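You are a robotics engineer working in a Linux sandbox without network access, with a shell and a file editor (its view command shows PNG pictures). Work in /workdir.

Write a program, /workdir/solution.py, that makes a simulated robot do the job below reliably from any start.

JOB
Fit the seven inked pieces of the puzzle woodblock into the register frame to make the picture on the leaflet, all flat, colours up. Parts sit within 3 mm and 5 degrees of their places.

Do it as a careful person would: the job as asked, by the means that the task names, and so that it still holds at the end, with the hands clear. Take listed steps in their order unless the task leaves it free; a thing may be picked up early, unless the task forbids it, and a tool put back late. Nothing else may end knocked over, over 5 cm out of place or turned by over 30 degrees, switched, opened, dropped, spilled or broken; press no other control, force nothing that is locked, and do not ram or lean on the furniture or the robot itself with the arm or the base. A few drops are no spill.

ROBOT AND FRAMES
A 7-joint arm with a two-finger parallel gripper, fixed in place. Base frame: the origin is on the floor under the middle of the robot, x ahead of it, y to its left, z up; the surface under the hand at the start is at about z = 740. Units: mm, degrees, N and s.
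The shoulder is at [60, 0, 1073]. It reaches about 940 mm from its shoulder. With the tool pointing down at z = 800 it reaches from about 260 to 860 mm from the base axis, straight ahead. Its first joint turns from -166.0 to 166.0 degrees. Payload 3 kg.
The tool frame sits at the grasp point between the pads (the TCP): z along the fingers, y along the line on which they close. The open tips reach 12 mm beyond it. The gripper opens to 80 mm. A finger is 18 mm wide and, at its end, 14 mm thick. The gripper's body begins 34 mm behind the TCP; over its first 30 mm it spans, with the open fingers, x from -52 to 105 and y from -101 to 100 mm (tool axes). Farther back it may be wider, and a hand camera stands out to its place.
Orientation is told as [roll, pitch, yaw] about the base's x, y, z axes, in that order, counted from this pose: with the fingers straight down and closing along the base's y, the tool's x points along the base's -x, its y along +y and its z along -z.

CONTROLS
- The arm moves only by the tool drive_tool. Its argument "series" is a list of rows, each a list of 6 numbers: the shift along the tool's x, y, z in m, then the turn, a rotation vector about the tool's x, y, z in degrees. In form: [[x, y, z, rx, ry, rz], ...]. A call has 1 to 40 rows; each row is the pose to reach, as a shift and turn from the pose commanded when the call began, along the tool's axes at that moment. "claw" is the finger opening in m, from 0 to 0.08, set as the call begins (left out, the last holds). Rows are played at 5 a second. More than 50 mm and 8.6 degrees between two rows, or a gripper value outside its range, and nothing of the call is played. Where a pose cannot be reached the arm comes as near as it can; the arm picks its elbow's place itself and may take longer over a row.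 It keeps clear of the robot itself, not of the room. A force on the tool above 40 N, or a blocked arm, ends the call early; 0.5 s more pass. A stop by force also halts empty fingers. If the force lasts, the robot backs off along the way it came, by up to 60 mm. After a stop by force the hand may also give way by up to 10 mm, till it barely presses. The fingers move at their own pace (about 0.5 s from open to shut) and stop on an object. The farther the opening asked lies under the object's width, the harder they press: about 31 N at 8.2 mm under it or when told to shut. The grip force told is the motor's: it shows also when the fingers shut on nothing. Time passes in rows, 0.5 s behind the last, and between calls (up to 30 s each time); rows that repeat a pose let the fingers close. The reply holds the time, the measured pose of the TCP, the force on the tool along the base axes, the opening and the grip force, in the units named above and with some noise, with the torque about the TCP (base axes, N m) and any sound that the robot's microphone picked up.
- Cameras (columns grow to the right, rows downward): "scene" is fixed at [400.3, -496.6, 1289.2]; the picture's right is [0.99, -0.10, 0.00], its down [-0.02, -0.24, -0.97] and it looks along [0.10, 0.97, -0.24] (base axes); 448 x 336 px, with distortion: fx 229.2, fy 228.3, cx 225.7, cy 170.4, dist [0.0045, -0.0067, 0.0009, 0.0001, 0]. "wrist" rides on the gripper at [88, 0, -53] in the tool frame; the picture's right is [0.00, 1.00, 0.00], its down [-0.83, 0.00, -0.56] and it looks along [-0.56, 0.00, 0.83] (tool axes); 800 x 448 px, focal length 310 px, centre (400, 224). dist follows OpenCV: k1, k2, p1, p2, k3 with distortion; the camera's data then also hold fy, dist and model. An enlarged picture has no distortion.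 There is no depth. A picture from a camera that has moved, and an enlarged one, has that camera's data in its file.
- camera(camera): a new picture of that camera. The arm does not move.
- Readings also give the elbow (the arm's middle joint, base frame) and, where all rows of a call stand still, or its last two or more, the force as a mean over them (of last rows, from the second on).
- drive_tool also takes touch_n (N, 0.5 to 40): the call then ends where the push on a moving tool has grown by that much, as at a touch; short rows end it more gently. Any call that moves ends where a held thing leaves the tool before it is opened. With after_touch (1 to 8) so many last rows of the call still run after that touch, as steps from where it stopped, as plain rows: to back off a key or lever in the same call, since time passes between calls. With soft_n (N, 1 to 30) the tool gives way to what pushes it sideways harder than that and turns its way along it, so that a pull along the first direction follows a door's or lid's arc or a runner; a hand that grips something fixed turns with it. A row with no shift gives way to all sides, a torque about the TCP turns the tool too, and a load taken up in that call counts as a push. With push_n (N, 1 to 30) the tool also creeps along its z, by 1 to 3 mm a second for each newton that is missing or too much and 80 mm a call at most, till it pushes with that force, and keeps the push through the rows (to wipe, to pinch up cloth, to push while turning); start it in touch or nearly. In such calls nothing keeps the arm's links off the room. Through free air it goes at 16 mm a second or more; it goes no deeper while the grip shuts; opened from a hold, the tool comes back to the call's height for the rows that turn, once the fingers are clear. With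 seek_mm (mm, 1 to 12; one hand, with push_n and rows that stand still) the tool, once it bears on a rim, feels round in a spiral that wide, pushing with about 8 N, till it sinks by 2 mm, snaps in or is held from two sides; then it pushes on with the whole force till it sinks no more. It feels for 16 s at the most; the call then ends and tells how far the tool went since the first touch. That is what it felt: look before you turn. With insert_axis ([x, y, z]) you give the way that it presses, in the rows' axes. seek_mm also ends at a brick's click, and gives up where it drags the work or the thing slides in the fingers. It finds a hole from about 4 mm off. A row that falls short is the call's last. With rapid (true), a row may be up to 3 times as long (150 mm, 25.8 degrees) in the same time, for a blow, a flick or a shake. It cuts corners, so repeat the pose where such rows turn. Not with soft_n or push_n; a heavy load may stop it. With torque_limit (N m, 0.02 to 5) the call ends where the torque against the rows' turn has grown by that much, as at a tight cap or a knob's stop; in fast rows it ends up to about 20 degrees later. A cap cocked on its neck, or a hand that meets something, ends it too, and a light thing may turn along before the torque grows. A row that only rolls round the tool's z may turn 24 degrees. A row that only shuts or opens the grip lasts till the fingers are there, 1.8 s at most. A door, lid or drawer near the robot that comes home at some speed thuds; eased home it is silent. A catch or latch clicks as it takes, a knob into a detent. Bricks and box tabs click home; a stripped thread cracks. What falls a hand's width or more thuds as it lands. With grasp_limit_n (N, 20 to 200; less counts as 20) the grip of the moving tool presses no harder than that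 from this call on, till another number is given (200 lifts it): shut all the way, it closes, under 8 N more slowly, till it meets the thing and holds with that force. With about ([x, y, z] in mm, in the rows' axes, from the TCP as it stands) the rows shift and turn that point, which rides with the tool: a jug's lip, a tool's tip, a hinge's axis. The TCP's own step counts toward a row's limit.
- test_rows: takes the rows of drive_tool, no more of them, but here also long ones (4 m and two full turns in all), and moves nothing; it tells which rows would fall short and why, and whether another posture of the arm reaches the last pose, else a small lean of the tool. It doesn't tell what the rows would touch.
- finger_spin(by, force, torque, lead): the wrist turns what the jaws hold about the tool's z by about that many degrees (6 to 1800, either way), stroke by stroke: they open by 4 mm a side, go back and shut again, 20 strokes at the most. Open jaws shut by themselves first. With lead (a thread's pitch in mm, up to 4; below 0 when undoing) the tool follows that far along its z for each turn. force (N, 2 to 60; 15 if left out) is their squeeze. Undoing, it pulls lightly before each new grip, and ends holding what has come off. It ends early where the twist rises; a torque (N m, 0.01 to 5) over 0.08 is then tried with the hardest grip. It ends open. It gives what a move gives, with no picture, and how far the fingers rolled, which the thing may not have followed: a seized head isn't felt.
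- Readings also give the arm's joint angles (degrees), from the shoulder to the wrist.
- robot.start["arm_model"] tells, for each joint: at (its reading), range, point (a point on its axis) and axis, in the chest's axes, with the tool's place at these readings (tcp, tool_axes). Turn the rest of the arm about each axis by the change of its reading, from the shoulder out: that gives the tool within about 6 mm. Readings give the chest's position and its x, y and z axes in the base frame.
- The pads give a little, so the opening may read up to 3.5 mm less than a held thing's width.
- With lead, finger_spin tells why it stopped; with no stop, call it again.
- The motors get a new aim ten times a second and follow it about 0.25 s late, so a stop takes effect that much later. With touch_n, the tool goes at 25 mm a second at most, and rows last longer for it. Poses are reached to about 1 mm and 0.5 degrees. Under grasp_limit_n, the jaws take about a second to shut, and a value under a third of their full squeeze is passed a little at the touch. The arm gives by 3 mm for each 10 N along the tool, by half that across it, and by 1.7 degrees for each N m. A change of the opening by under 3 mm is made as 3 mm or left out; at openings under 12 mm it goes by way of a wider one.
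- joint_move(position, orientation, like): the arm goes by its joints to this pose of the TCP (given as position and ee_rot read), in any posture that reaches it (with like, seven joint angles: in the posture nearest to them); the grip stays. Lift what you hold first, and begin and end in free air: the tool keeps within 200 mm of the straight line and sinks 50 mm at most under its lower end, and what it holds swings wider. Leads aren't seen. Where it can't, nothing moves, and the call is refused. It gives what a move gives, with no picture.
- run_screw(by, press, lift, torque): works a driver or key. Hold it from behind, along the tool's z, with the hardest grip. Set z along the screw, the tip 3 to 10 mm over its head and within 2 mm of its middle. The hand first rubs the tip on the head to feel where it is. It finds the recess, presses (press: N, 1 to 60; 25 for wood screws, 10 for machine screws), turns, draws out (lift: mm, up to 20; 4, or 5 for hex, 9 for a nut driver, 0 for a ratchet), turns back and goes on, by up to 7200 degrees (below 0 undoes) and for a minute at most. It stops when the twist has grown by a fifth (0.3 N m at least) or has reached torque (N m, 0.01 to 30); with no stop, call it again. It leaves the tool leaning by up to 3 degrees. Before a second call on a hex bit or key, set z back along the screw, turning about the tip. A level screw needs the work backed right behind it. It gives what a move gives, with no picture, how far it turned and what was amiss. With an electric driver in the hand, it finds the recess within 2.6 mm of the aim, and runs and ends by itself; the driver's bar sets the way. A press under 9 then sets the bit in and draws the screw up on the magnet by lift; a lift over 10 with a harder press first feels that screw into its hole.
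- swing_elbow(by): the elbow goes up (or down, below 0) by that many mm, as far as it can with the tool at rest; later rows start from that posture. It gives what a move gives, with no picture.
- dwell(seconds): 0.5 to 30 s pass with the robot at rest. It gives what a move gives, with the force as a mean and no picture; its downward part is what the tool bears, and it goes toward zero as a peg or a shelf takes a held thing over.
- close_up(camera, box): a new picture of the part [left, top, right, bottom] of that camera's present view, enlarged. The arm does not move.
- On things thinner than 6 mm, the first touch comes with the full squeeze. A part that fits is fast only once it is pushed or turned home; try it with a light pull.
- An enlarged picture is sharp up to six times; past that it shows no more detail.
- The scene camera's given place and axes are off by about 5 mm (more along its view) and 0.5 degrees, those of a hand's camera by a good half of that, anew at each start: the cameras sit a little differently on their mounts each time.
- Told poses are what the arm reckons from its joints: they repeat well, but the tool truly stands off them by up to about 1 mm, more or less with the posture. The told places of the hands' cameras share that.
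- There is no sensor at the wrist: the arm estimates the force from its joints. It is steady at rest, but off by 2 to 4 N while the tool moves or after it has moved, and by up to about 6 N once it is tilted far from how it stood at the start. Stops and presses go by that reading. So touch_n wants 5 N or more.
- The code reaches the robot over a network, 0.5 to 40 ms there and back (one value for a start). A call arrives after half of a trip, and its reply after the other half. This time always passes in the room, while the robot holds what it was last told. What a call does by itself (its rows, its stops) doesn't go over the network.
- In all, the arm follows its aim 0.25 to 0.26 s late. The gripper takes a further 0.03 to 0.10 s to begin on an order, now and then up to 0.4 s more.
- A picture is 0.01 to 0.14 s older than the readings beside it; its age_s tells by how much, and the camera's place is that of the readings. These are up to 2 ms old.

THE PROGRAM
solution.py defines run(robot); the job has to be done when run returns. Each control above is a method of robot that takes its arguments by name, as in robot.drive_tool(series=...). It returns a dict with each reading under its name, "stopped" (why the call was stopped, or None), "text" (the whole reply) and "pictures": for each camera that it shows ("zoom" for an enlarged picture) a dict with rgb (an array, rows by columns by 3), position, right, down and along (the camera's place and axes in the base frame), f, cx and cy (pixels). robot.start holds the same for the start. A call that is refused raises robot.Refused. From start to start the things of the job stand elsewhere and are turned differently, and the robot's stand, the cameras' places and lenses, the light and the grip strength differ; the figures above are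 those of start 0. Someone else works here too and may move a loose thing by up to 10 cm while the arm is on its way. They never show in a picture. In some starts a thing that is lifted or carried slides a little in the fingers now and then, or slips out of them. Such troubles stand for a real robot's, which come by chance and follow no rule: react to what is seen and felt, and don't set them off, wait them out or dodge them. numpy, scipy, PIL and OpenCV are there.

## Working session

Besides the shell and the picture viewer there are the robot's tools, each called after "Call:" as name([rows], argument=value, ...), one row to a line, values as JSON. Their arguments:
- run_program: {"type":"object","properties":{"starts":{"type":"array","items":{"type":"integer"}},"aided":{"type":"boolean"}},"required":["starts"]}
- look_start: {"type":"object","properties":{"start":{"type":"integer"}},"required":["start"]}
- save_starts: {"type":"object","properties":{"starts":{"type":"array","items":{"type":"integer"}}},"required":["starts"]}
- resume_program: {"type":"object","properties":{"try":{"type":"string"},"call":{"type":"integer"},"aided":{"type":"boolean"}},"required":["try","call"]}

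Start 0 reads:
time_s: 0.0
position: [77.3, 379.4, 1041.5]
ee_rot: [0.0, 0.0, 0.0]
ft_force: [0.0, 0.0, 0.0]
moment: [0.0, 0.0, 0.0]
grip_width: 80.0
finger_force: 0.1
joint angles: [73.4, -28.5, 13.6, 151.1, 7.7, 57.0, 81.2]
elbow: [17.9, -72.3, 1389.0]
chest position: [-0.1, -0.1, 1072.8]
chest axes: [[1.0, 0.0, 0.0], [0.0, 1.0, 0.0], [0.0, 0.0, 1.0]]
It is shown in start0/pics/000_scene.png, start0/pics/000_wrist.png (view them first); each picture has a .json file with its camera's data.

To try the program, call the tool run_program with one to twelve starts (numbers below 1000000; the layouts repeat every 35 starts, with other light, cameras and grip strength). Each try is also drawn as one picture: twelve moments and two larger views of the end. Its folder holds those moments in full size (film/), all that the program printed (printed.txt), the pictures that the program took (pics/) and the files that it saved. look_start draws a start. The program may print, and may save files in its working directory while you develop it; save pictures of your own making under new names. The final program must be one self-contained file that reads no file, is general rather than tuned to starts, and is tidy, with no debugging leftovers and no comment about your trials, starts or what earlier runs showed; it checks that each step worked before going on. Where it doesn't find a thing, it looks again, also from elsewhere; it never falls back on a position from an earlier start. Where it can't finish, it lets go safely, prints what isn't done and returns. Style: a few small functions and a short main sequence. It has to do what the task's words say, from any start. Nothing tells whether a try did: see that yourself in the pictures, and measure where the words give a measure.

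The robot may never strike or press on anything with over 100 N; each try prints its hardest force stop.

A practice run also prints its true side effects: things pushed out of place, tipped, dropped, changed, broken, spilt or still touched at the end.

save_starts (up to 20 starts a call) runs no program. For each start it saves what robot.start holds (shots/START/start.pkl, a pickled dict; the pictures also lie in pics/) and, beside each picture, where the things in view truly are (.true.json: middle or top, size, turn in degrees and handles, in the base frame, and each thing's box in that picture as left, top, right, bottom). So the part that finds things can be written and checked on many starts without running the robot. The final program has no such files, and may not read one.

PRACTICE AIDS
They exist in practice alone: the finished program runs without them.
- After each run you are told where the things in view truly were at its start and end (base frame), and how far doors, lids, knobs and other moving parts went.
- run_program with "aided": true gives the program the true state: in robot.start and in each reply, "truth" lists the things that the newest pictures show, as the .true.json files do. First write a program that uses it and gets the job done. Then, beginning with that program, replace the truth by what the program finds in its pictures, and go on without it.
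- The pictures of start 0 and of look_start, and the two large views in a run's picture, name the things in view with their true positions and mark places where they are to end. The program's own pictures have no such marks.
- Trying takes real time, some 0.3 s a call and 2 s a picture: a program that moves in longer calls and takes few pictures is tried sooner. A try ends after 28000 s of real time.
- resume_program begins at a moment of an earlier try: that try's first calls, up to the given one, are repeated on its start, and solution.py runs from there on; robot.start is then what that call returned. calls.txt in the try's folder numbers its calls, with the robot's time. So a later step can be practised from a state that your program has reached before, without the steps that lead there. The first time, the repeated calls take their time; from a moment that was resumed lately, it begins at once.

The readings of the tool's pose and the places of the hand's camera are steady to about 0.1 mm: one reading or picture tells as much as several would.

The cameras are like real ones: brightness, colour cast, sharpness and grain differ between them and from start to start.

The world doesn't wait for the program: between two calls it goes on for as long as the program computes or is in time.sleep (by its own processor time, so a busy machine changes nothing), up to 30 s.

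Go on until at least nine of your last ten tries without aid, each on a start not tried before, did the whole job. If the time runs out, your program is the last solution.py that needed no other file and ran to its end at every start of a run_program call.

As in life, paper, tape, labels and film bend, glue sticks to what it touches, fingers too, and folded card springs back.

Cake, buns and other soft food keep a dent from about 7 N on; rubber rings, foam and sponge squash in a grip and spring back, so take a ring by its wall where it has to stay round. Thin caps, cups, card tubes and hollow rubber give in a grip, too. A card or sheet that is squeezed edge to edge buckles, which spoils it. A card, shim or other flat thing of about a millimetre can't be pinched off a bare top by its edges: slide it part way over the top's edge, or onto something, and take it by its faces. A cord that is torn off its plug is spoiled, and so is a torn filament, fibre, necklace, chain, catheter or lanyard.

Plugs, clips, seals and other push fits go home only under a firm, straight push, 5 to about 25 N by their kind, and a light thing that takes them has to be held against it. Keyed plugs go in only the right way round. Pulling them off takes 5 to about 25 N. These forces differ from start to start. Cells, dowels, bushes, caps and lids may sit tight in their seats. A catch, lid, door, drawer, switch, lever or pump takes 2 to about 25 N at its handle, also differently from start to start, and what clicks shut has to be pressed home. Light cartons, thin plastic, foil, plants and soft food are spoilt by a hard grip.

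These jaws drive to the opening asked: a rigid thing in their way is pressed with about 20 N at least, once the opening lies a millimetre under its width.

```bash
cd /workdir; ls -laR . | head -50; cat start0/pics/*.json; nproc; free -g; python3 -c "import cv2, scipy, numpy; print(cv2.__version__, scipy.__version__, numpy.__version__)"
```

```text
.:
total 16
drwxr-xr-x  4 agent agent 4096 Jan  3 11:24 .
drwxr-xr-x 22 root  root  4096 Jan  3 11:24 ..
drwxr-xr-x  2 agent agent 4096 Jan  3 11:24 pics
drwxr-xr-x  3 agent agent 4096 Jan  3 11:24 start0

./pics:
total 8
drwxr-xr-x 2 agent agent 4096 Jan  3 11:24 .
drwxr-xr-x 4 agent agent 4096 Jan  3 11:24 ..

./start0:
total 12
drwxr-xr-x 3 agent agent 4096 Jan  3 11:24 .
drwxr-xr-x 4 agent agent 4096 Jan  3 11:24 ..
drwxr-xr-x 2 agent agent 4096 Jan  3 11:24 pics

./start0/pics:
total 724
drwxr-xr-x 2 agent agent   4096 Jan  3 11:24 .
drwxr-xr-x 3 agent agent   4096 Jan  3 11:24 ..
-rw-r--r-- 1 agent agent    273 Jan  1  1970 000_scene.json
-rw-r--r-- 1 agent agent 249336 Jan  1  1970 000_scene.png
-rw-r--r-- 1 agent agent    194 Jan  1  1970 000_wrist.json
-rw-r--r-- 1 agent agent 472650 Jan  1  1970 000_wrist.png
{"position": [400.3, -496.6, 1289.2], "right": [0.9949, -0.1007, 0.0], "down": [-0.0242, -0.2387, -0.9708], "along": [0.0977, 0.9659, -0.24], "f": 229.2, "cx": 225.7, "cy": 170.4, "fy": 228.3, "dist": [0.0045, -0.0067, 0.0009, 0.0001, 0], "model": "radial", "age_s": 0.018}{"position": [-10.5, 379.0, 1095.4], "right": [0.0017, 1.0, -0.0006], "down": [0.8263, -0.0011, 0.5632], "along": [0.5632, -0.0015, -0.8263], "f": 310.5, "cx": 400.0, "cy": 224.0, "age_s": 0.04}2
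               total        used        free      shared  buff/cache   available
Mem:               3           0           3           0           0           3
Swap:              0           0           0
4.12.0 1.16.1 2.3.5
```

View /workdir/start0/pics/000_scene.png

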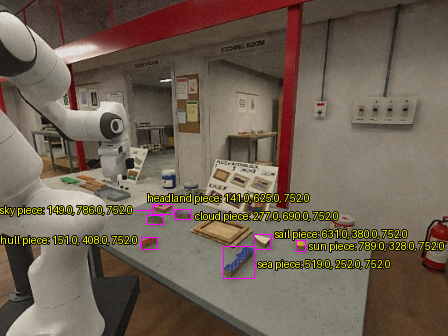

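View /workdir/start0/pics/000_wrist.png

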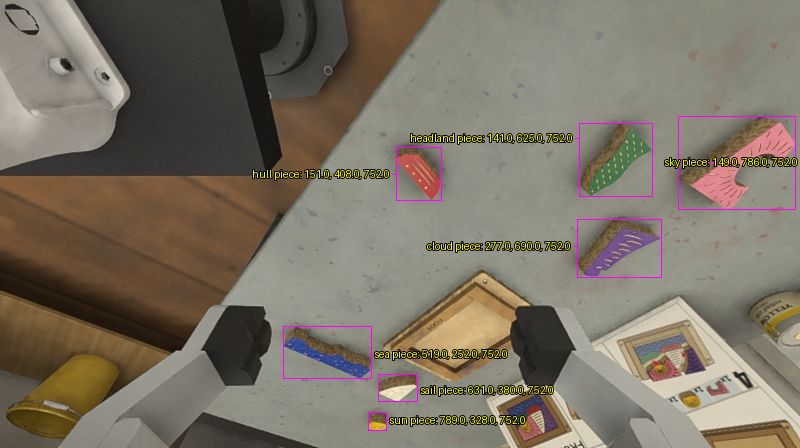

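Call:
save_starts(starts=[0,1,2,3,4,5,6,7,8,9,10,11,12,13,14,15,16,17,18,19])

```text
shots/0: start.pkl, pics/000_scene.true.json, pics/000_wrist.true.json
shots/1: start.pkl, pics/000_scene.true.json, pics/000_wrist.true.json
shots/2: start.pkl, pics/000_scene.true.json, pics/000_wrist.true.json
shots/3: start.pkl, pics/000_scene.true.json, pics/000_wrist.true.json
shots/4: start.pkl, pics/000_scene.true.json, pics/000_wrist.true.json
shots/5: start.pkl, pics/000_scene.true.json, pics/000_wrist.true.json
shots/6: start.pkl, pics/000_scene.true.json, pics/000_wrist.true.json
shots/7: start.pkl, pics/000_scene.true.json, pics/000_wrist.true.json
shots/8: start.pkl, pics/000_scene.true.json, pics/000_wrist.true.json
shots/9: start.pkl, pics/000_scene.true.json, pics/000_wrist.true.json
shots/10: start.pkl, pics/000_scene.true.json, pics/000_wrist.true.json
shots/11: start.pkl, pics/000_scene.true.json, pics/000_wrist.true.json
shots/12: start.pkl, pics/000_scene.true.json, pics/000_wrist.true.json
shots/13: start.pkl, pics/000_scene.true.json, pics/000_wrist.true.json
shots/14: start.pkl, pics/000_scene.true.json, pics/000_wrist.true.json
shots/15: start.pkl, pics/000_scene.true.json, pics/000_wrist.true.json
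shots/16: start.pkl, pics/000_scene.true.json, pics/000_wrist.true.json
shots/17: start.pkl, pics/000_scene.true.json, pics/000_wrist.true.json
shots/18: start.pkl, pics/000_scene.true.json, pics/000_wrist.true.json
shots/19: start.pkl, pics/000_scene.true.json, pics/000_wrist.true.json
```

Call:
look_start(start=1)

```text
time_s: 0.0
position: [371.1, -111.6, 1051.2]
ee_rot: [0.0, 0.0, 0.0]
ft_force: [0.0, 0.0, 0.0]
moment: [0.0, 0.0, 0.0]
grip_width: 80.1
finger_force: 0.1
joint angles: [-17.7, -38.8, -2.0, 157.6, -1.4, 61.2, -18.5]
elbow: [-67.9, 38.0, 1371.0]
chest position: [-0.1, 0.1, 1073.0]
chest axes: [[1.0, -0.0003, 0.0], [0.0003, 1.0, 0.0], [0.0, 0.0, 1.0]]
pictures: runs/002_start1/pics/000_scene.png, runs/002_start1/pics/000_wrist.png
```

```bash
cd /workdir; cat shots/0/pics/*.true.json; echo; python3 -c "
import pickle
d=pickle.load(open('shots/0/start.pkl','rb'))
for k,v in d.items():
    if k=='pictures':
        for c,p in v.items(): print(c,{a:(b.shape if hasattr(b,'shape') else b) for a,b in p.items()})
    else: print(k,v)
"; ls shots/0/pics
```

```text
{"time_s": 0.0, "things": [{"name": "sea piece", "centre": [519.0, 252.0, 752.0], "size": [165.0, 39.0, 23.0], "yaw": 51.0, "tilt": 0, "foot_top_z": [740.0, 763.0], "box": [223, 246, 254, 278]}, {"name": "hull piece", "centre": [151.0, 408.0, 752.0], "size": [70.0, 23.0, 23.0], "yaw": -141.0, "tilt": 0, "foot_top_z": [740.0, 763.0], "box": [141, 237, 157, 249]}, {"name": "sail piece", "centre": [631.0, 380.0, 752.0], "size": [53.0, 71.0, 23.0], "yaw": 50.0, "tilt": 0, "foot_top_z": [740.0, 763.0], "box": [254, 234, 271, 249]}, {"name": "headland piece", "centre": [141.0, 625.0, 752.0], "size": [76.0, 43.0, 23.0], "yaw": 144.0, "tilt": 0, "foot_top_z": [740.0, 763.0], "box": [147, 215, 163, 224]},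 {"name": "sun piece", "centre": [789.0, 328.0, 752.0], "size": [41.0, 37.0, 23.0], "yaw": -119.0, "tilt": 0, "foot_top_z": [740.0, 763.0], "box": [296, 240, 305, 251]}, {"name": "sky piece", "centre": [149.0, 786.0, 752.0], "size": [93.0, 71.0, 23.0], "yaw": 144.0, "tilt": 0, "foot_top_z": [740.0, 763.0], "box": [152, 204, 172, 214]}, {"name": "cloud piece", "centre": [277.0, 690.0, 752.0], "size": [60.0, 87.0, 23.0], "yaw": 74.0, "tilt": 0, "foot_top_z": [740.0, 763.0], "box": [174, 209, 191, 219]}]}{"time_s": 0.0, "things": [{"name": "sea piece", "centre": [519.0, 252.0, 752.0], "size": [165.0, 39.0, 23.0], "yaw": 51.0, "tilt": 0, "foot_top_z": [740.0, 763.0], "box": [283, 326, 371, 378]}, {"name": "hull piece", "centre": [151.0, 408.0, 752.0], "size": [70.0, 23.0, 23.0], "yaw": -141.0, "tilt": 0, "foot_top_z": [740.0, 763.0], "box": [396, 147, 441, 200]}, {"name": "sail piece", "centre": [631.0, 380.0, 752.0], "size": [53.0, 71.0, 23.0], "yaw": 50.0, "tilt": 0, "foot_top_z": [740.0, 763.0], "box": [378, 374, 417, 401]}, {"name": "headland piece", "centre": [141.0, 625.0, 752.0], "size": [76.0, 43.0, 23.0], "yaw": 144.0, "tilt": 0, "foot_top_z": [740.0, 763.0], "box": [579, 123, 652, 196]}, {"name": "sun piece", "centre": [789.0, 328.0, 752.0], "size": [41.0, 37.0, 23.0], "yaw": -119.0, "tilt": 0, "foot_top_z": [740.0, 763.0], "box": [368, 412, 386, 430]}, {"name": "sky piece", "centre": [149.0, 786.0, 752.0], "size": [93.0, 71.0, 23.0], "yaw": 144.0, "tilt": 0, "foot_top_z": [740.0, 763.0], "box": [678, 116, 795, 209]}, {"name": "cloud piece", "centre": [277.0, 690.0, 752.0], "size": [60.0, 87.0, 23.0], "yaw": 74.0, "tilt": 0, "foot_top_z": [740.0, 763.0], "box": [577, 219, 661, 277]}]}
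stopped None
text time_s: 0.0
position: [77.3, 379.4, 1041.5]
ee_rot: [0.0, 0.0, 0.0]
ft_force: [0.0, 0.0, 0.0]
moment: [0.0, 0.0, 0.0]
grip_width: 80.0
finger_force: 0.1
joint angles: [73.4, -28.5, 13.6, 151.1, 7.7, 57.0, 81.2]
elbow: [17.9, -72.3, 1389.0]
chest position: [-0.1, -0.1, 1072.8]
chest axes: [[1.0, 0.0, 0.0], [0.0, 1.0, 0.0], [0.0, 0.0, 1.0]]
time_s 0.0
position [77.3, 379.4, 1041.5]
ee_rot [0.0, 0.0, 0.0]
ft_force [0.0, 0.0, 0.0]
moment [0.0, 0.0, 0.0]
grip_width 80.0
finger_force 0.1
joint angles [73.4, -28.5, 13.6, 151.1, 7.7, 57.0, 81.2]
elbow [17.9, -72.3, 1389.0]
chest position [-0.1, -0.1, 1072.8]
chest axes [[1.0, 0.0, 0.0], [0.0, 1.0, 0.0], [0.0, 0.0, 1.0]]
scene {'position': (3,), 'right': (3,), 'down': (3,), 'along': (3,), 'f': 229.2, 'cx': 225.7, 'cy': 170.4, 'fy': 228.3, 'dist': (5,), 'model': 'radial', 'age_s': 0.018, 'rgb': (336, 448, 3)}
wrist {'position': (3,), 'right': (3,), 'down': (3,), 'along': (3,), 'f': 310.5, 'cx': 400.0, 'cy': 224.0, 'age_s': 0.04, 'rgb': (448, 800, 3)}
arm_model {'at': [73.38, -28.55, 13.59, 151.08, 7.7, 57.03, 81.17], 'range': [[-164.0, 164.0], [-99.0, 99.0], [-164.0, 164.0], [6.0, 174.0], [-164.0, 164.0], [-33.0, 179.0], [-209.0, 119.0]], 'point': [[60.0, 0.0, 0.0], [60.0, 0.0, 0.0], [16.8, -144.7, 277.6], [18.4, -71.7, 315.9], [63.8, 292.3, 175.5], [63.8, 292.3, 175.5], [77.3, 379.3, 68.5]], 'axis': [[0.0, 0.0, 1.0], [-0.9582, 0.286, 0.0], [-0.1367, -0.458, 0.8784], [-0.9904, 0.0802, -0.1123], [0.1288, 0.829, -0.5443], [-0.9881, 0.1536, 0.0001], [-0.0001, 0.0, -1.0]], 'slides': [False, False, False, False, False, False, False], 'tcp': [77.3, 379.3, -31.5], 'tool_axes': [[-1.0, 0.0001, 0.0001], [0.0001, 1.0, 0.0], [-0.0001, 0.0, -1.0]]}
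000_scene.json
000_scene.png
000_scene.true.json
000_wrist.json
000_wrist.png
000_wrist.true.json
```

View /workdir/runs/002_start1/pics/000_scene.png

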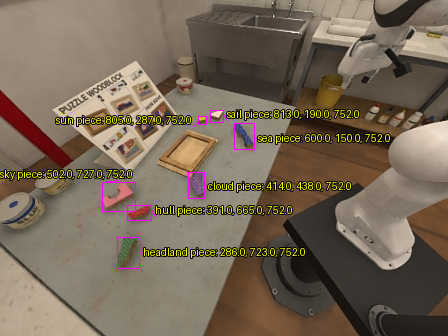

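View /workdir/runs/002_start1/pics/000_wrist.png

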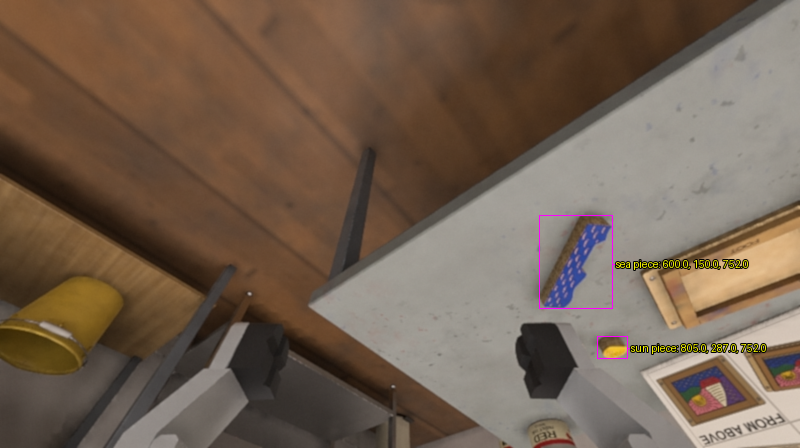

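Call:
save_starts(starts=[20,21,22,23,24,25,26,27,28,29,30,31,32,33,34])

```text
shots/20: start.pkl, pics/000_scene.true.json, pics/000_wrist.true.json
shots/21: start.pkl, pics/000_scene.true.json, pics/000_wrist.true.json
shots/22: start.pkl, pics/000_scene.true.json, pics/000_wrist.true.json
shots/23: start.pkl, pics/000_scene.true.json, pics/000_wrist.true.json
shots/24: start.pkl, pics/000_scene.true.json, pics/000_wrist.true.json
shots/25: start.pkl, pics/000_scene.true.json, pics/000_wrist.true.json
shots/26: start.pkl, pics/000_scene.true.json, pics/000_wrist.true.json
shots/27: start.pkl, pics/000_scene.true.json, pics/000_wrist.true.json
shots/28: start.pkl, pics/000_scene.true.json, pics/000_wrist.true.json
shots/29: start.pkl, pics/000_scene.true.json, pics/000_wrist.true.json
shots/30: start.pkl, pics/000_scene.true.json, pics/000_wrist.true.json
shots/31: start.pkl, pics/000_scene.true.json, pics/000_wrist.true.json
shots/32: start.pkl, pics/000_scene.true.json, pics/000_wrist.true.json
shots/33: start.pkl, pics/000_scene.true.json, pics/000_wrist.true.json
shots/34: start.pkl, pics/000_scene.true.json, pics/000_wrist.true.json
```

```bash
cd /workdir; mkdir -p dev; cat > dev/mont.py <<'E'
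import pickle, json, numpy as np, cv2
for b in range(3):
    ims=[]
    for s in range(12*b,12*b+12):
        if s>34: ims.append(np.zeros((336,448,3),np.uint8)); continue
        d=pickle.load(open(f'shots/{s}/start.pkl','rb'))
        im=d['pictures']['scene']['rgb'][:,:,::-1].copy()
        im=cv2.resize(im,(448,336))
        cv2.putText(im,str(s),(5,25),0,1,(0,255,255),2)
        ims.append(im)
    cv2.imwrite(f'dev/m{b}.png',np.vstack([np.hstack(ims[i*4:i*4+4]) for i in range(3)]))
for s in range(35):
    d=pickle.load(open(f'shots/{s}/start.pkl','rb'))
    T={}
    for c in ('scene','wrist'):
        for t in json.load(open(f'shots/{s}/pics/000_{c}.true.json'))['things']: T[t['name']]=t
    p=d['pictures']
    print(s,d['position'],d['ee_rot'],np.round(p['scene']['position']),p['scene']['f'],p['wrist']['f'],p['wrist']['rgb'].shape, list(p))
    print('   ',' | '.join(f"{n.split()[0]} {t['centre'][0]:.0f},{t['centre'][1]:.0f},{t['centre'][2]:.0f} {t['size'][0]:.0f}x{t['size'][1]:.0f}x{t['size'][2]:.0f} y{t['yaw']:.0f} t{t['tilt']}" for n,t in sorted(T.items())))
E
python3 dev/mont.py
```

```text
0 [77.3, 379.4, 1041.5] [0.0, 0.0, 0.0] [ 400. -497. 1289.] 229.2 310.5 (448, 800, 3) ['scene', 'wrist']
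    cloud 277,690,752 60x87x23 y74 t0 | headland 141,625,752 76x43x23 y144 t0 | hull 151,408,752 70x23x23 y-141 t0 | sail 631,380,752 53x71x23 y50 t0 | sea 519,252,752 165x39x23 y51 t0 | sky 149,786,752 93x71x23 y144 t0 | sun 789,328,752 41x37x23 y-119 t0
1 [371.1, -111.6, 1051.2] [0.0, 0.0, 0.0] [  52.  499. 1287.] 167.6 310.5 (448, 800, 3) ['scene', 'wrist']
    cloud 414,438,752 60x87x23 y-83 t0 | headland 286,723,752 76x43x23 y-37 t0 | hull 391,665,752 70x23x23 y-90 t0 | sail 813,190,752 53x71x23 y-145 t0 | sea 600,150,752 165x39x23 y-6 t0 | sky 502,727,752 93x71x23 y105 t0 | sun 805,287,752 41x37x23 y-97 t0
2 [404.1, 170.8, 1078.9] [0.0, 0.0, 0.0] [  52. -647. 1449.] 220.0 310.5 (448, 800, 3) ['scene', 'wrist']
    cloud 677,644,752 60x87x23 y85 t0 | headland 478,553,752 76x43x23 y-121 t0 | hull 422,218,752 70x23x23 y-17 t0 | sail 387,103,752 53x71x23 y-26 t0 | sea 720,-43,752 165x39x23 y-6 t0 | sky 611,414,752 93x71x23 y35 t0 | sun 828,-151,752 41x37x23 y44 t0
3 [407.7, 137.8, 1039.0] [0.0, 0.0, 0.0] [  52. -648. 1448.] 216.8 310.5 (448, 800, 3) ['scene', 'wrist']
    cloud 719,239,752 60x87x23 y141 t0 | headland 581,81,752 76x43x23 y108 t0 | hull 754,126,752 70x23x23 y70 t0 | sail 411,-203,752 53x71x23 y-81 t0 | sea 661,-418,752 165x39x23 y99 t0 | sky 738,-21,752 93x71x23 y48 t0 | sun 507,-378,752 41x37x23 y-173 t0
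4 [423.9, 365.7, 992.3] [0.0, 0.0, 0.0] [ 220. -648. 1447.] 182.0 310.5 (448, 800, 3) ['scene', 'wrist']
    cloud 314,596,752 60x87x23 y97 t0 | headland 252,694,752 76x43x23 y26 t0 | hull 328,405,752 70x23x23 y17 t0 | sail 644,537,752 53x71x23 y-146 t0 | sea 697,152,752 165x39x23 y29 t0 | sky 487,674,752 93x71x23 y97 t0 | sun 420,337,752 41x37x23 y59 t0
5 [-25.2, -498.3, 1046.0] [0.0, 0.0, 0.0] [ 400. -650. 1446.] 166.1 310.5 (448, 800, 3) ['scene', 'wrist']
    cloud 605,-367,752 60x87x23 y-162 t0 | headland 467,-369,752 76x43x23 y41 t0 | hull 494,-477,752 70x23x23 y111 t0 | sail 433,-780,752 53x71x23 y-153 t0 | sea 294,-413,752 165x39x23 y-27 t0 | sky 577,-562,752 93x71x23 y-158 t0 | sun 175,-640,752 41x37x23 y-55 t0
6 [364.8, 126.8, 1065.1] [0.0, 0.0, 0.0] [  52. -648. 1447.] 241.5 310.5 (448, 800, 3) ['scene', 'wrist']
    cloud 689,418,752 60x87x23 y-143 t0 | headland 543,331,752 76x43x23 y152 t0 | hull 448,54,752 70x23x23 y-115 t0 | sail 773,-257,752 53x71x23 y-165 t0 | sea 407,-171,752 165x39x23 y158 t0 | sky 738,37,752 93x71x23 y94 t0 | sun 673,-187,752 41x37x23 y45 t0
7 [387.0, -32.2, 1077.9] [0.0, 0.0, 0.1] [  51.  648. 1447.] 183.6 310.5 (448, 800, 3) ['scene', 'wrist']
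    cloud 647,200,752 60x87x23 y32 t0 | headland 759,72,752 76x43x23 y-162 t0 | hull 419,-12,752 70x23x23 y-62 t0 | sail 779,-393,752 53x71x23 y-172 t0 | sea 427,-370,752 165x39x23 y-22 t0 | sky 490,307,752 93x71x23 y117 t0 | sun 750,-22,752 41x37x23 y-71 t0
8 [351.9, -194.6, 1064.0] [0.0, 0.0, 0.0] [  52.  648. 1288.] 198.7 310.5 (448, 800, 3) ['scene', 'wrist']
    cloud 703,304,752 60x87x23 y-67 t0 | headland 415,35,752 76x43x23 y-29 t0 | hull 765,-2,752 70x23x23 y75 t0 | sail 744,-213,752 53x71x23 y48 t0 | sea 649,-298,752 165x39x23 y93 t0 | sky 579,277,752 93x71x23 y98 t0 | sun 548,-151,752 41x37x23 y43 t0
9 [338.0, -157.5, 1057.8] [0.0, 0.1, -0.1] [-2910.  6580.  2183.] 177.5 310.5 (448, 800, 3) ['scene', 'wrist']
    headland 474,13,752 76x43x23 y135 t0 | hull 539,155,752 70x23x23 y-1 t0 | sail 792,-100,752 53x71x23 y-57 t0 | sea 414,-281,752 165x39x23 y-113 t0 | sky 620,300,752 93x71x23 y-85 t0 | sun 763,-289,752 41x37x23 y115 t0
10 [458.8, 253.0, 1043.9] [0.0, 0.0, 0.0] [-6187.  3100.  2234.] 181.6 310.5 (448, 800, 3) ['scene', 'wrist']
    sail 817,183,752 53x71x23 y153 t0 | sea 522,222,752 165x39x23 y162 t0 | sky 477,737,752 93x71x23 y146 t0 | sun 648,261,752 41x37x23 y-64 t0
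11 [536.1, 30.7, 991.5] [0.0, 0.0, 0.0] [ 219. -647. 1288.] 194.6 310.5 (448, 800, 3) ['scene', 'wrist']
    cloud 232,569,752 60x87x23 y-106 t0 | headland 360,525,752 76x43x23 y166 t0 | hull 333,696,752 70x23x23 y-143 t0 | sail 653,553,752 53x71x23 y-88 t0 | sea 577,164,752 165x39x23 y-27 t0 | sky 427,652,752 93x71x23 y31 t0 | sun 665,235,752 41x37x23 y72 t0
12 [400.9, -338.9, 1030.6] [0.0, 0.0, 0.0] [ 400.  647. 1288.] 190.9 310.5 (448, 800, 3) ['scene', 'wrist']
    cloud 460,302,752 60x87x23 y-26 t0 | headland 788,138,752 76x43x23 y-104 t0 | hull 783,-65,752 70x23x23 y-95 t0 | sail 637,-315,752 53x71x23 y-13 t0 | sea 452,-321,752 165x39x23 y-141 t0 | sky 483,141,752 93x71x23 y-148 t0 | sun 759,-282,752 41x37x23 y-15 t0
13 [363.3, -321.4, 1059.1] [0.0, 0.0, -0.1] [ 400.  647. 1448.] 198.9 310.5 (448, 800, 3) ['scene', 'wrist']
    cloud 893,274,752 60x87x23 y-46 t0 | headland 618,240,752 76x43x23 y168 t0 | hull 485,108,752 70x23x23 y-2 t0 | sail 437,-2,752 53x71x23 y30 t0 | sea 716,-165,752 165x39x23 y38 t0 | sky 637,384,752 93x71x23 y138 t0 | sun 553,-226,752 41x37x23 y44 t0
14 [468.1, 223.1, 987.5] [-0.1, 0.1, -0.1] [-7398.  1885.  2298.] 158.1 310.5 (448, 800, 3) ['scene', 'wrist']
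    hull 584,573,752 70x23x23 y49 t0 | sail 416,240,752 53x71x23 y84 t0 | sea 716,83,752 165x39x23 y-80 t0 | sun 555,185,752 41x37x23 y23 t0
15 [436.0, 301.6, 1077.2] [0.0, 0.0, 0.0] [  52.  648. 1447.] 205.0 310.5 (448, 800, 3) ['scene', 'wrist']
    cloud 259,620,752 60x87x23 y-1 t0 | headland 335,472,752 76x43x23 y-60 t0 | hull 383,352,752 70x23x23 y139 t0 | sail 744,406,752 53x71x23 y174 t0 | sea 703,280,752 165x39x23 y135 t0 | sky 440,641,752 93x71x23 y69 t0 | sun 684,151,752 41x37x23 y116 t0
16 [398.5, 119.8, 1013.2] [0.0, 0.0, 0.0] [  52.  499. 1288.] 197.5 310.5 (448, 800, 3) ['scene', 'wrist']
    cloud 471,781,752 60x87x23 y162 t0 | headland 432,629,752 76x43x23 y-111 t0 | hull 304,549,752 70x23x23 y-56 t0 | sail 363,362,752 53x71x23 y-90 t0 | sea 654,294,752 165x39x23 y23 t0 | sky 365,702,752 93x71x23 y-143 t0 | sun 647,487,752 41x37x23 y90 t0
17 [535.4, 1.8, 1077.3] [0.0, 0.0, 0.0] [ 221. -498. 1447.] 225.7 310.5 (448, 800, 3) ['scene', 'wrist']
    cloud 620,424,752 60x87x23 y68 t0 | headland 696,263,752 76x43x23 y-130 t0 | hull 696,167,752 70x23x23 y-96 t0 | sail 440,-56,752 53x71x23 y-134 t0 | sea 506,-275,752 165x39x23 y176 t0 | sky 535,288,752 93x71x23 y-62 t0 | sun 686,-240,752 41x37x23 y-142 t0
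18 [517.5, -64.3, 1026.1] [0.1, 0.1, 0.1] [  52.  498. 1288.] 201.0 310.5 (448, 800, 3) ['scene', 'wrist']
    cloud 418,146,752 60x87x23 y-27 t0 | headland 614,351,752 76x43x23 y-101 t0 | hull 433,306,752 70x23x23 y26 t0 | sail 775,-155,752 53x71x23 y-136 t0 | sea 567,-145,752 165x39x23 y-19 t0 | sky 639,232,752 93x71x23 y-6 t0 | sun 573,-235,752 41x37x23 y91 t0
19 [369.0, 315.0, 1032.6] [0.0, 0.0, 0.0] [ 400.  499. 1287.] 172.3 310.5 (448, 800, 3) ['scene', 'wrist']
    cloud 146,575,752 60x87x23 y-57 t0 | headland 384,626,752 76x43x23 y148 t0 | hull 657,491,752 70x23x23 y127 t0 | sail 725,342,752 53x71x23 y85 t0 | sea 568,79,752 165x39x23 y80 t0 | sky 310,402,752 93x71x23 y61 t0 | sun 843,209,752 41x37x23 y95 t0
20 [484.5, 21.2, 1023.7] [0.0, 0.1, -0.1] [-2571.  6800.  2338.] 201.4 310.5 (448, 800, 3) ['scene', 'wrist']
    headland 505,391,752 76x43x23 y-50 t0 | hull 442,148,752 70x23x23 y26 t0 | sail 825,-15,752 53x71x23 y157 t0 | sea 510,-42,752 165x39x23 y96 t0 | sky 681,536,752 93x71x23 y-170 t0 | sun 786,100,752 41x37x23 y-172 t0
21 [468.7, -214.6, 1023.6] [-0.1, 0.0, 0.1] [  52. -648. 1288.] 208.8 310.5 (448, 800, 3) ['scene', 'wrist']
    cloud 861,156,752 60x87x23 y11 t0 | headland 393,37,752 76x43x23 y136 t0 | hull 612,122,752 70x23x23 y-160 t0 | sail 536,-366,752 53x71x23 y-171 t0 | sea 692,-264,752 165x39x23 y-128 t0 | sky 731,70,752 93x71x23 y-79 t0 | sun 580,-474,752 41x37x23 y-49 t0
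22 [441.8, -122.5, 1087.8] [0.0, 0.0, 0.0] [  51. -648. 1447.] 216.2 310.5 (448, 800, 3) ['scene', 'wrist']
    cloud 758,242,752 60x87x23 y-14 t0 | headland 569,520,752 76x43x23 y-6 t0 | hull 765,117,752 70x23x23 y-121 t0 | sail 769,29,752 53x71x23 y95 t0 | sea 431,73,752 165x39x23 y112 t0 | sky 671,361,752 93x71x23 y23 t0 | sun 795,-167,752 41x37x23 y73 t0
23 [422.4, -63.5, 1082.4] [0.0, 0.0, 0.0] [-7455.  2242.  2206.] 177.7 310.5 (448, 800, 3) ['scene', 'wrist']
    hull 414,379,752 70x23x23 y94 t0 | sail 790,383,752 53x71x23 y-55 t0 | sea 747,232,752 165x39x23 y164 t0 | sun 470,280,752 41x37x23 y8 t0
24 [442.8, 121.7, 1024.5] [0.1, 0.0, -0.1] [  52.  648. 1288.] 183.2 310.5 (448, 800, 3) ['scene', 'wrist']
    cloud 328,558,752 60x87x23 y93 t0 | headland 406,727,752 76x43x23 y-102 t0 | hull 402,609,752 70x23x23 y128 t0 | sail 658,217,752 53x71x23 y-144 t0 | sea 371,206,752 165x39x23 y-65 t0 | sky 577,609,752 93x71x23 y145 t0 | sun 368,362,752 41x37x23 y-61 t0
25 [459.3, -150.2, 987.9] [0.0, 0.0, 0.0] [  52.  648. 1448.] 220.8 310.5 (448, 800, 3) ['scene', 'wrist']
    cloud 730,270,752 60x87x23 y42 t0 | headland 588,134,752 76x43x23 y78 t0 | hull 435,-211,752 70x23x23 y40 t0 | leaflet 860,-179,873 420x193x265 y-97 t0 | sail 624,-302,752 53x71x23 y-91 t0 | sea 443,-402,752 165x39x23 y-162 t0 | sky 354,-1,752 93x71x23 y-63 t0 | sun 591,-490,752 41x37x23 y3 t0
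26 [366.2, 318.3, 1017.3] [0.0, 0.0, 0.0] [-8177.   537.  2342.] 172.6 310.5 (448, 800, 3) ['scene', 'wrist']
    hull 260,392,752 70x23x23 y88 t0 | sail 592,259,752 53x71x23 y64 t0 | sea 409,299,752 165x39x23 y170 t0 | sky 357,686,752 93x71x23 y6 t0 | sun 590,548,752 41x37x23 y2 t0
27 [361.7, -135.9, 1021.0] [0.0, 0.0, 0.0] [ 401. -648. 1288.] 221.9 310.5 (448, 800, 3) ['scene', 'wrist']
    cloud 604,283,752 60x87x23 y-39 t0 | headland 445,85,752 76x43x23 y-101 t0 | hull 501,-59,752 70x23x23 y95 t0 | sail 660,-318,752 53x71x23 y-54 t0 | sea 543,-366,752 165x39x23 y93 t0 | sky 665,112,752 93x71x23 y-106 t0 | sun 761,-426,752 41x37x23 y-59 t0
28 [36.4, -398.7, 1017.7] [0.0, 0.0, 0.0] [ 399. -648. 1287.] 184.3 310.5 (448, 800, 3) ['scene', 'wrist']
    cloud 460,-130,752 60x87x23 y101 t0 | headland 336,-289,752 76x43x23 y-2 t0 | hull 531,-244,752 70x23x23 y52 t0 | sail 221,-436,752 53x71x23 y144 t0 | sea 189,-808,752 165x39x23 y113 t0 | sky 618,-343,752 93x71x23 y45 t0 | sun 385,-673,752 41x37x23 y-24 t0
29 [438.0, 170.1, 1034.4] [0.0, 0.0, -0.1] [-2360.  6393.  2347.] 190.4 310.5 (448, 800, 3) ['scene', 'wrist']
    cloud 749,345,752 60x87x23 y167 t0 | headland 608,374,752 76x43x23 y169 t0 | hull 520,314,752 70x23x23 y-97 t0 | sail 764,-178,752 53x71x23 y-150 t0 | sea 445,-22,752 165x39x23 y139 t0 | sky 675,559,752 93x71x23 y148 t0 | sun 444,-149,752 41x37x23 y98 t0
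30 [427.3, -230.0, 1077.5] [0.0, 0.0, 0.0] [  53.  648. 1289.] 204.6 310.5 (448, 800, 3) ['scene', 'wrist']
    cloud 748,459,752 60x87x23 y53 t0 | headland 506,423,752 76x43x23 y131 t0 | hull 624,320,752 70x23x23 y89 t0 | sail 674,-204,752 53x71x23 y0 t0 | sea 384,49,752 165x39x23 y-104 t0 | sky 747,184,752 93x71x23 y98 t0 | sun 651,-111,752 41x37x23 y-27 t0
31 [461.7, -134.3, 1043.4] [0.0, 0.0, 0.1] [  52.  498. 1447.] 196.4 310.5 (448, 800, 3) ['scene', 'wrist']
    cloud 730,-309,752 60x87x23 y-56 t0 | headland 790,-177,752 76x43x23 y-51 t0 | hull 828,243,752 70x23x23 y115 t0 | leaflet 389,141,873 420x193x265 y93 t0 | relief 347,-339,775 102x102x70 y96 t0 | sail 655,396,752 53x71x23 y-64 t0 | sea 517,538,752 165x39x23 y-66 t0 | sky 611,-143,752 93x71x23 y-78 t0 | sun 570,181,752 41x37x23 y144 t0
32 [466.1, -134.3, 998.9] [0.0, 0.0, 0.0] [ 222.  648. 1287.] 178.8 310.5 (448, 800, 3) ['scene', 'wrist']
    cloud 191,487,752 60x87x23 y-17 t0 | headland 424,659,752 76x43x23 y33 t0 | hull 440,287,752 70x23x23 y113 t0 | sail 671,158,752 53x71x23 y15 t0 | sea 584,247,752 165x39x23 y-146 t0 | sky 603,587,752 93x71x23 y124 t0 | sun 780,193,752 41x37x23 y143 t0
33 [309.7, -316.6, 998.0] [-0.2, -0.1, -0.1] [-5158.  6313.  2225.] 171.0 310.5 (448, 800, 3) ['scene', 'wrist']
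    cloud 747,354,752 60x87x23 y-54 t0 | hull 449,41,752 70x23x23 y-126 t0 | sail 398,-162,752 53x71x23 y-150 t0 | sea 693,-160,752 165x39x23 y-1 t0 | sky 698,209,752 93x71x23 y72 t0 | sun 680,-238,752 41x37x23 y153 t0
34 [146.9, -368.6, 994.8] [0.0, 0.1, 0.0] [ 401.  498. 1288.] 182.0 310.5 (448, 800, 3) ['scene', 'wrist']
    cloud 707,-227,752 60x87x23 y-51 t0 | headland 486,17,752 76x43x23 y17 t0 | hull 577,-146,752 70x23x23 y36 t0 | sail 417,-666,752 53x71x23 y-132 t0 | sea 328,-532,752 165x39x23 y-161 t0 | sky 600,-443,752 93x71x23 y174 t0 | sun 324,-381,752 41x37x23 y84 t0
```

View /workdir/dev/m0.png

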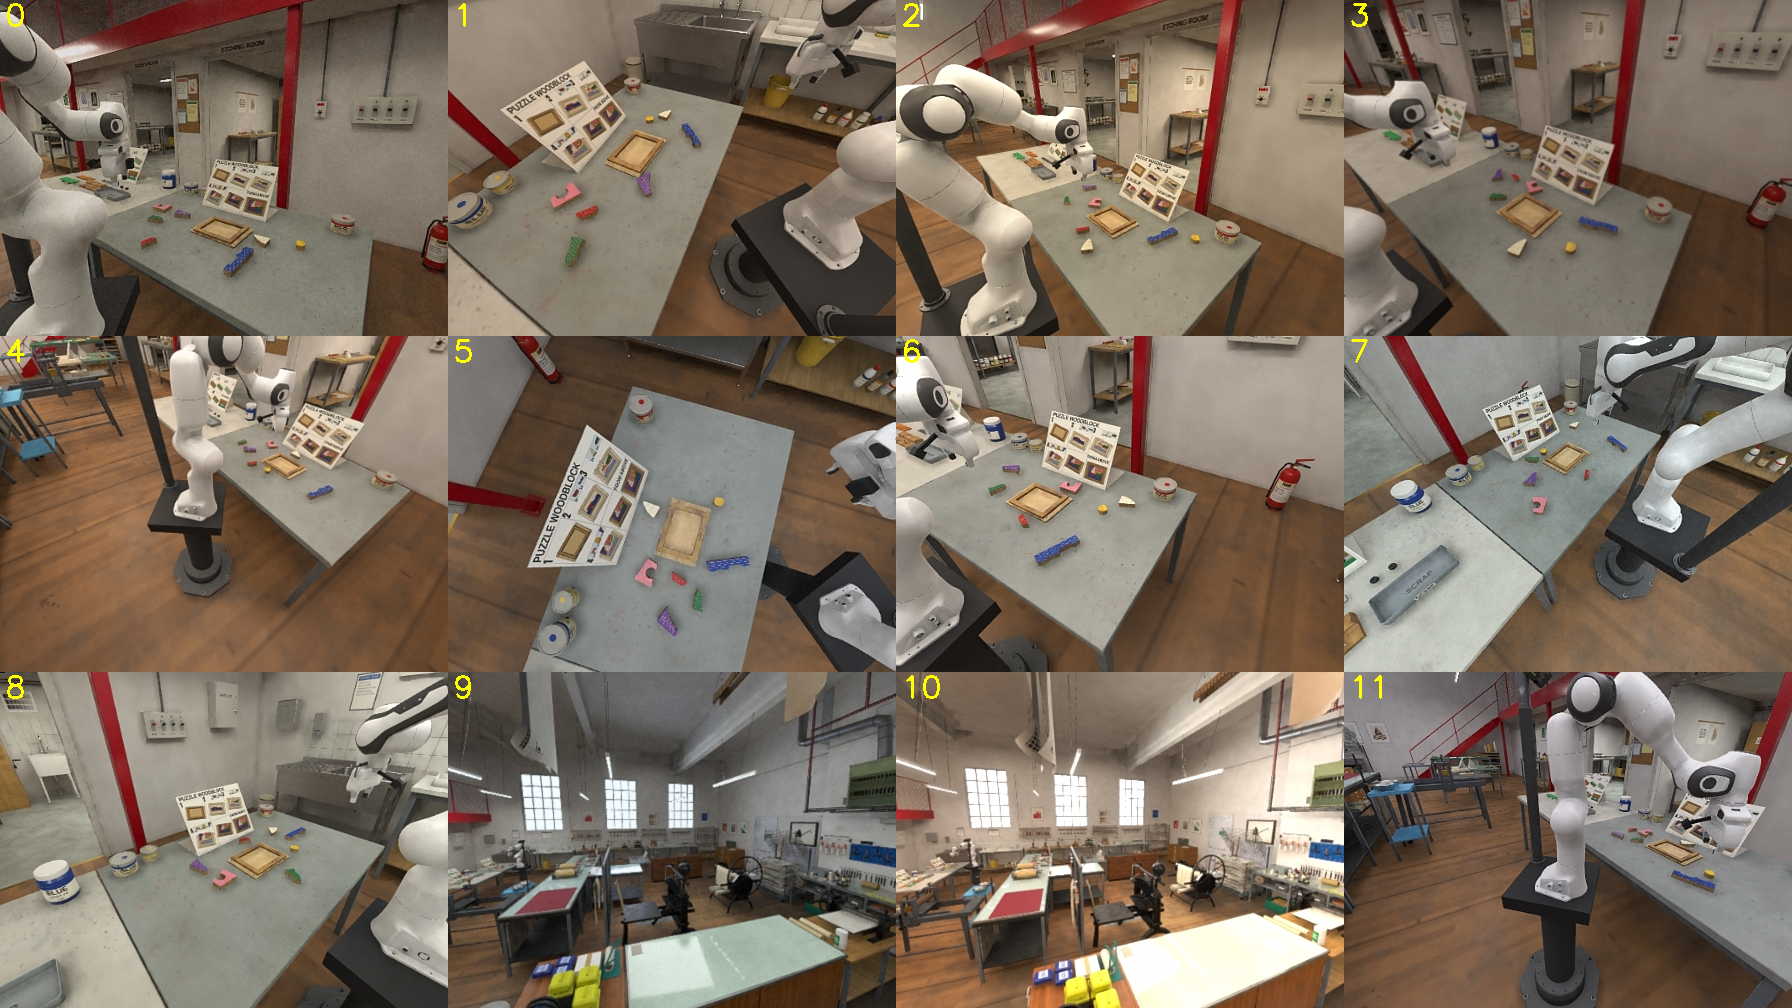

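View /workdir/dev/m2.png

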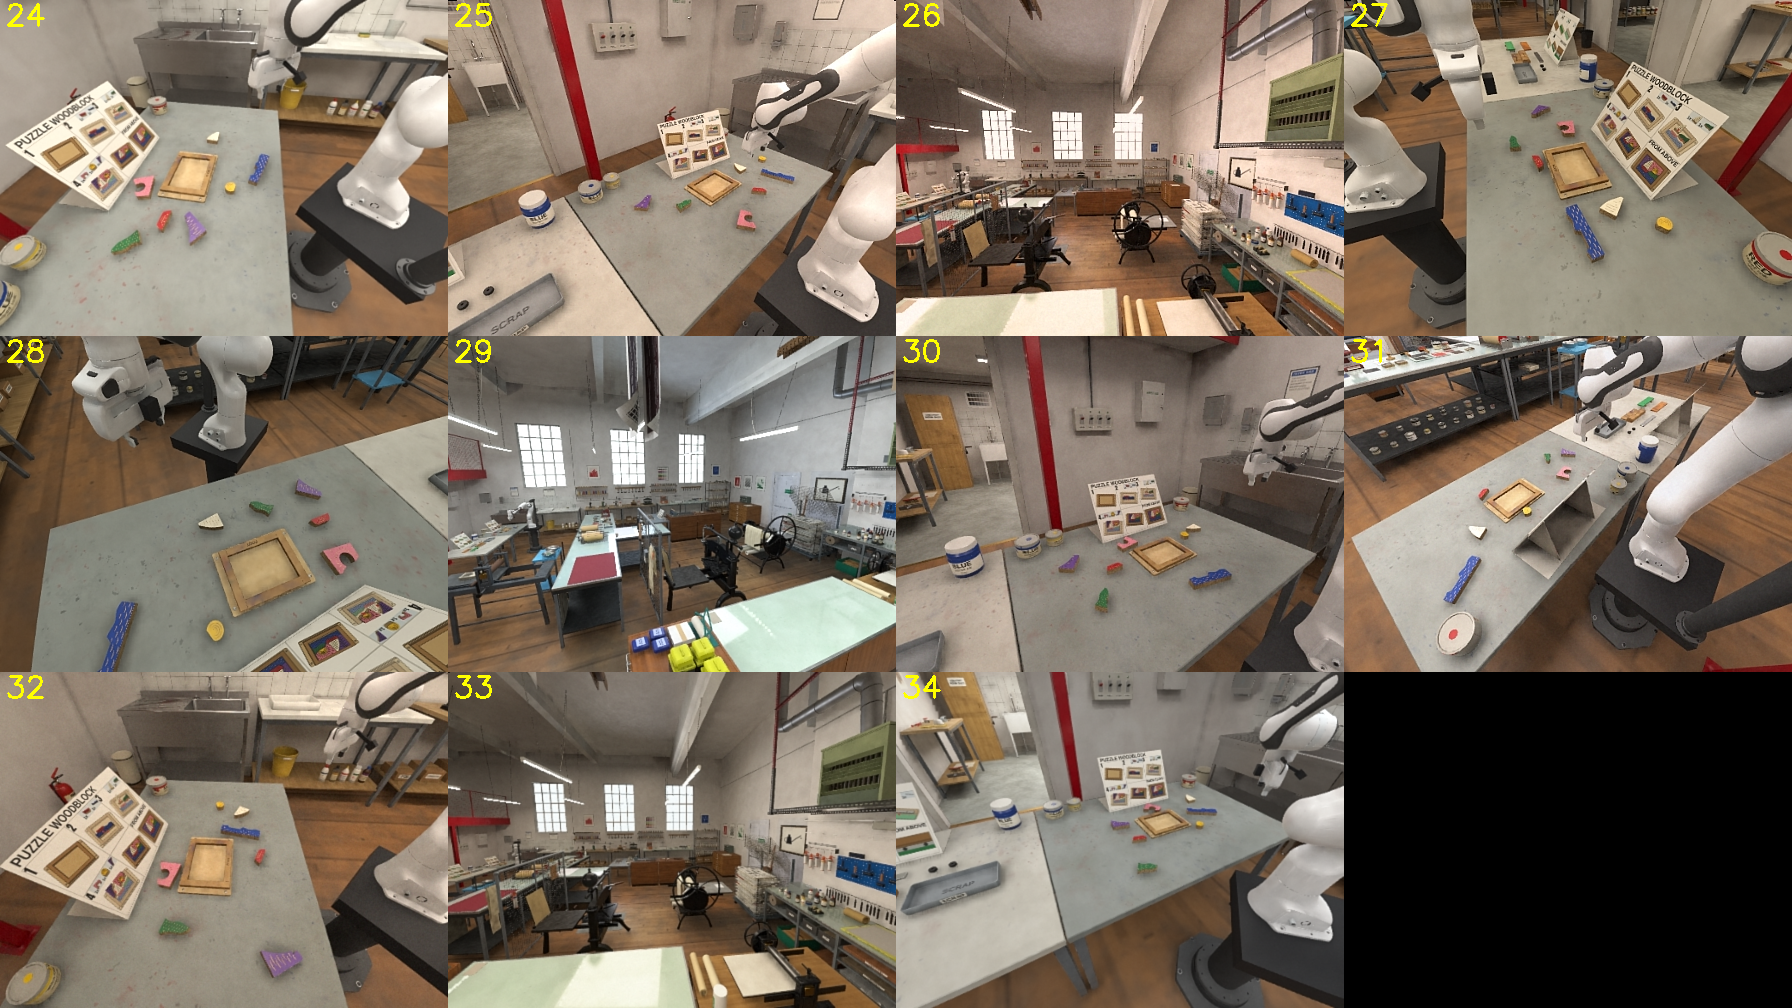

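```bash
cd /workdir; cat > dev/base.py <<'E'
import numpy as np, cv2, pickle
from scipy.spatial.transform import Rotation as Rot
DOWN=np.diag([-1.,1.,-1.])
def rot_of(e): return Rot.from_euler('xyz',e,degrees=True).as_matrix()@DOWN
class Arm:
    def __init__(s,robot):
        s.r=robot; s.last=robot.start; s.p=np.array(s.last['position'],float); s.R=rot_of(s.last['ee_rot']); s.n=0
    def go(s,p,R,step=40,turn=8,**k):
        p=np.array(p,float)
        while True:
            d=s.R.T@(p-s.p); w=Rot.from_matrix(s.R.T@R).as_rotvec(degrees=True)
            n=max(1,int(np.ceil(max(np.linalg.norm(d)/step,np.linalg.norm(w)/turn))))
            m=min(n,38)
            rows=[[*(d*i/n/1000),*(w*i/n)] for i in range(1,m+1)]
            rows=[[float(x) for x in r] for r in rows]
            s.last=s.r.drive_tool(series=rows+[rows[-1]]*2,**k)
            s.p=s.p+s.R@d*m/n; s.R=s.R@Rot.from_rotvec(w*m/n,degrees=True).as_matrix()
            if m==n or s.last['stopped']: break
        return s.last
    def keep(s,name,rep):
        pickle.dump(rep,open(name+'.pkl','wb'))
def pose(yaw,pitch=0):
    return Rot.from_euler('ZY',[yaw,pitch],degrees=True).as_matrix()@DOWN
E
cat dev/base.py > solution.py; cat >> solution.py <<'E'
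def run(robot):
    a=Arm(robot)
    r=a.go([520,-130,1030],pose(-7,-25))
    print(r['text'], list(r['pictures']), r.keys())
    r=robot.camera(camera='wrist'); a.keep('leaf',r); print(r['text'], r.get('truth'))
    for i,b in enumerate([[200,150,600,374],[250,250,450,362],[350,250,550,362]]):
        r=robot.close_up(camera='wrist',box=b); a.keep(f'z{i}',r); print(r['text'],{k:(v.shape if k=='rgb' else v) for k,v in r['pictures']['zoom'].items()})
    r=a.go([600,-160,930],pose(-7,-60))
    r=robot.camera(camera='wrist'); a.keep('leaf2',r)
    r=a.go([520,-130,1030],pose(-7,0))
    r=a.go([660,-160,930],pose(-7,20))
    r=robot.camera(camera='wrist'); a.keep('fr',r)
E
```

```text
(no output)
```

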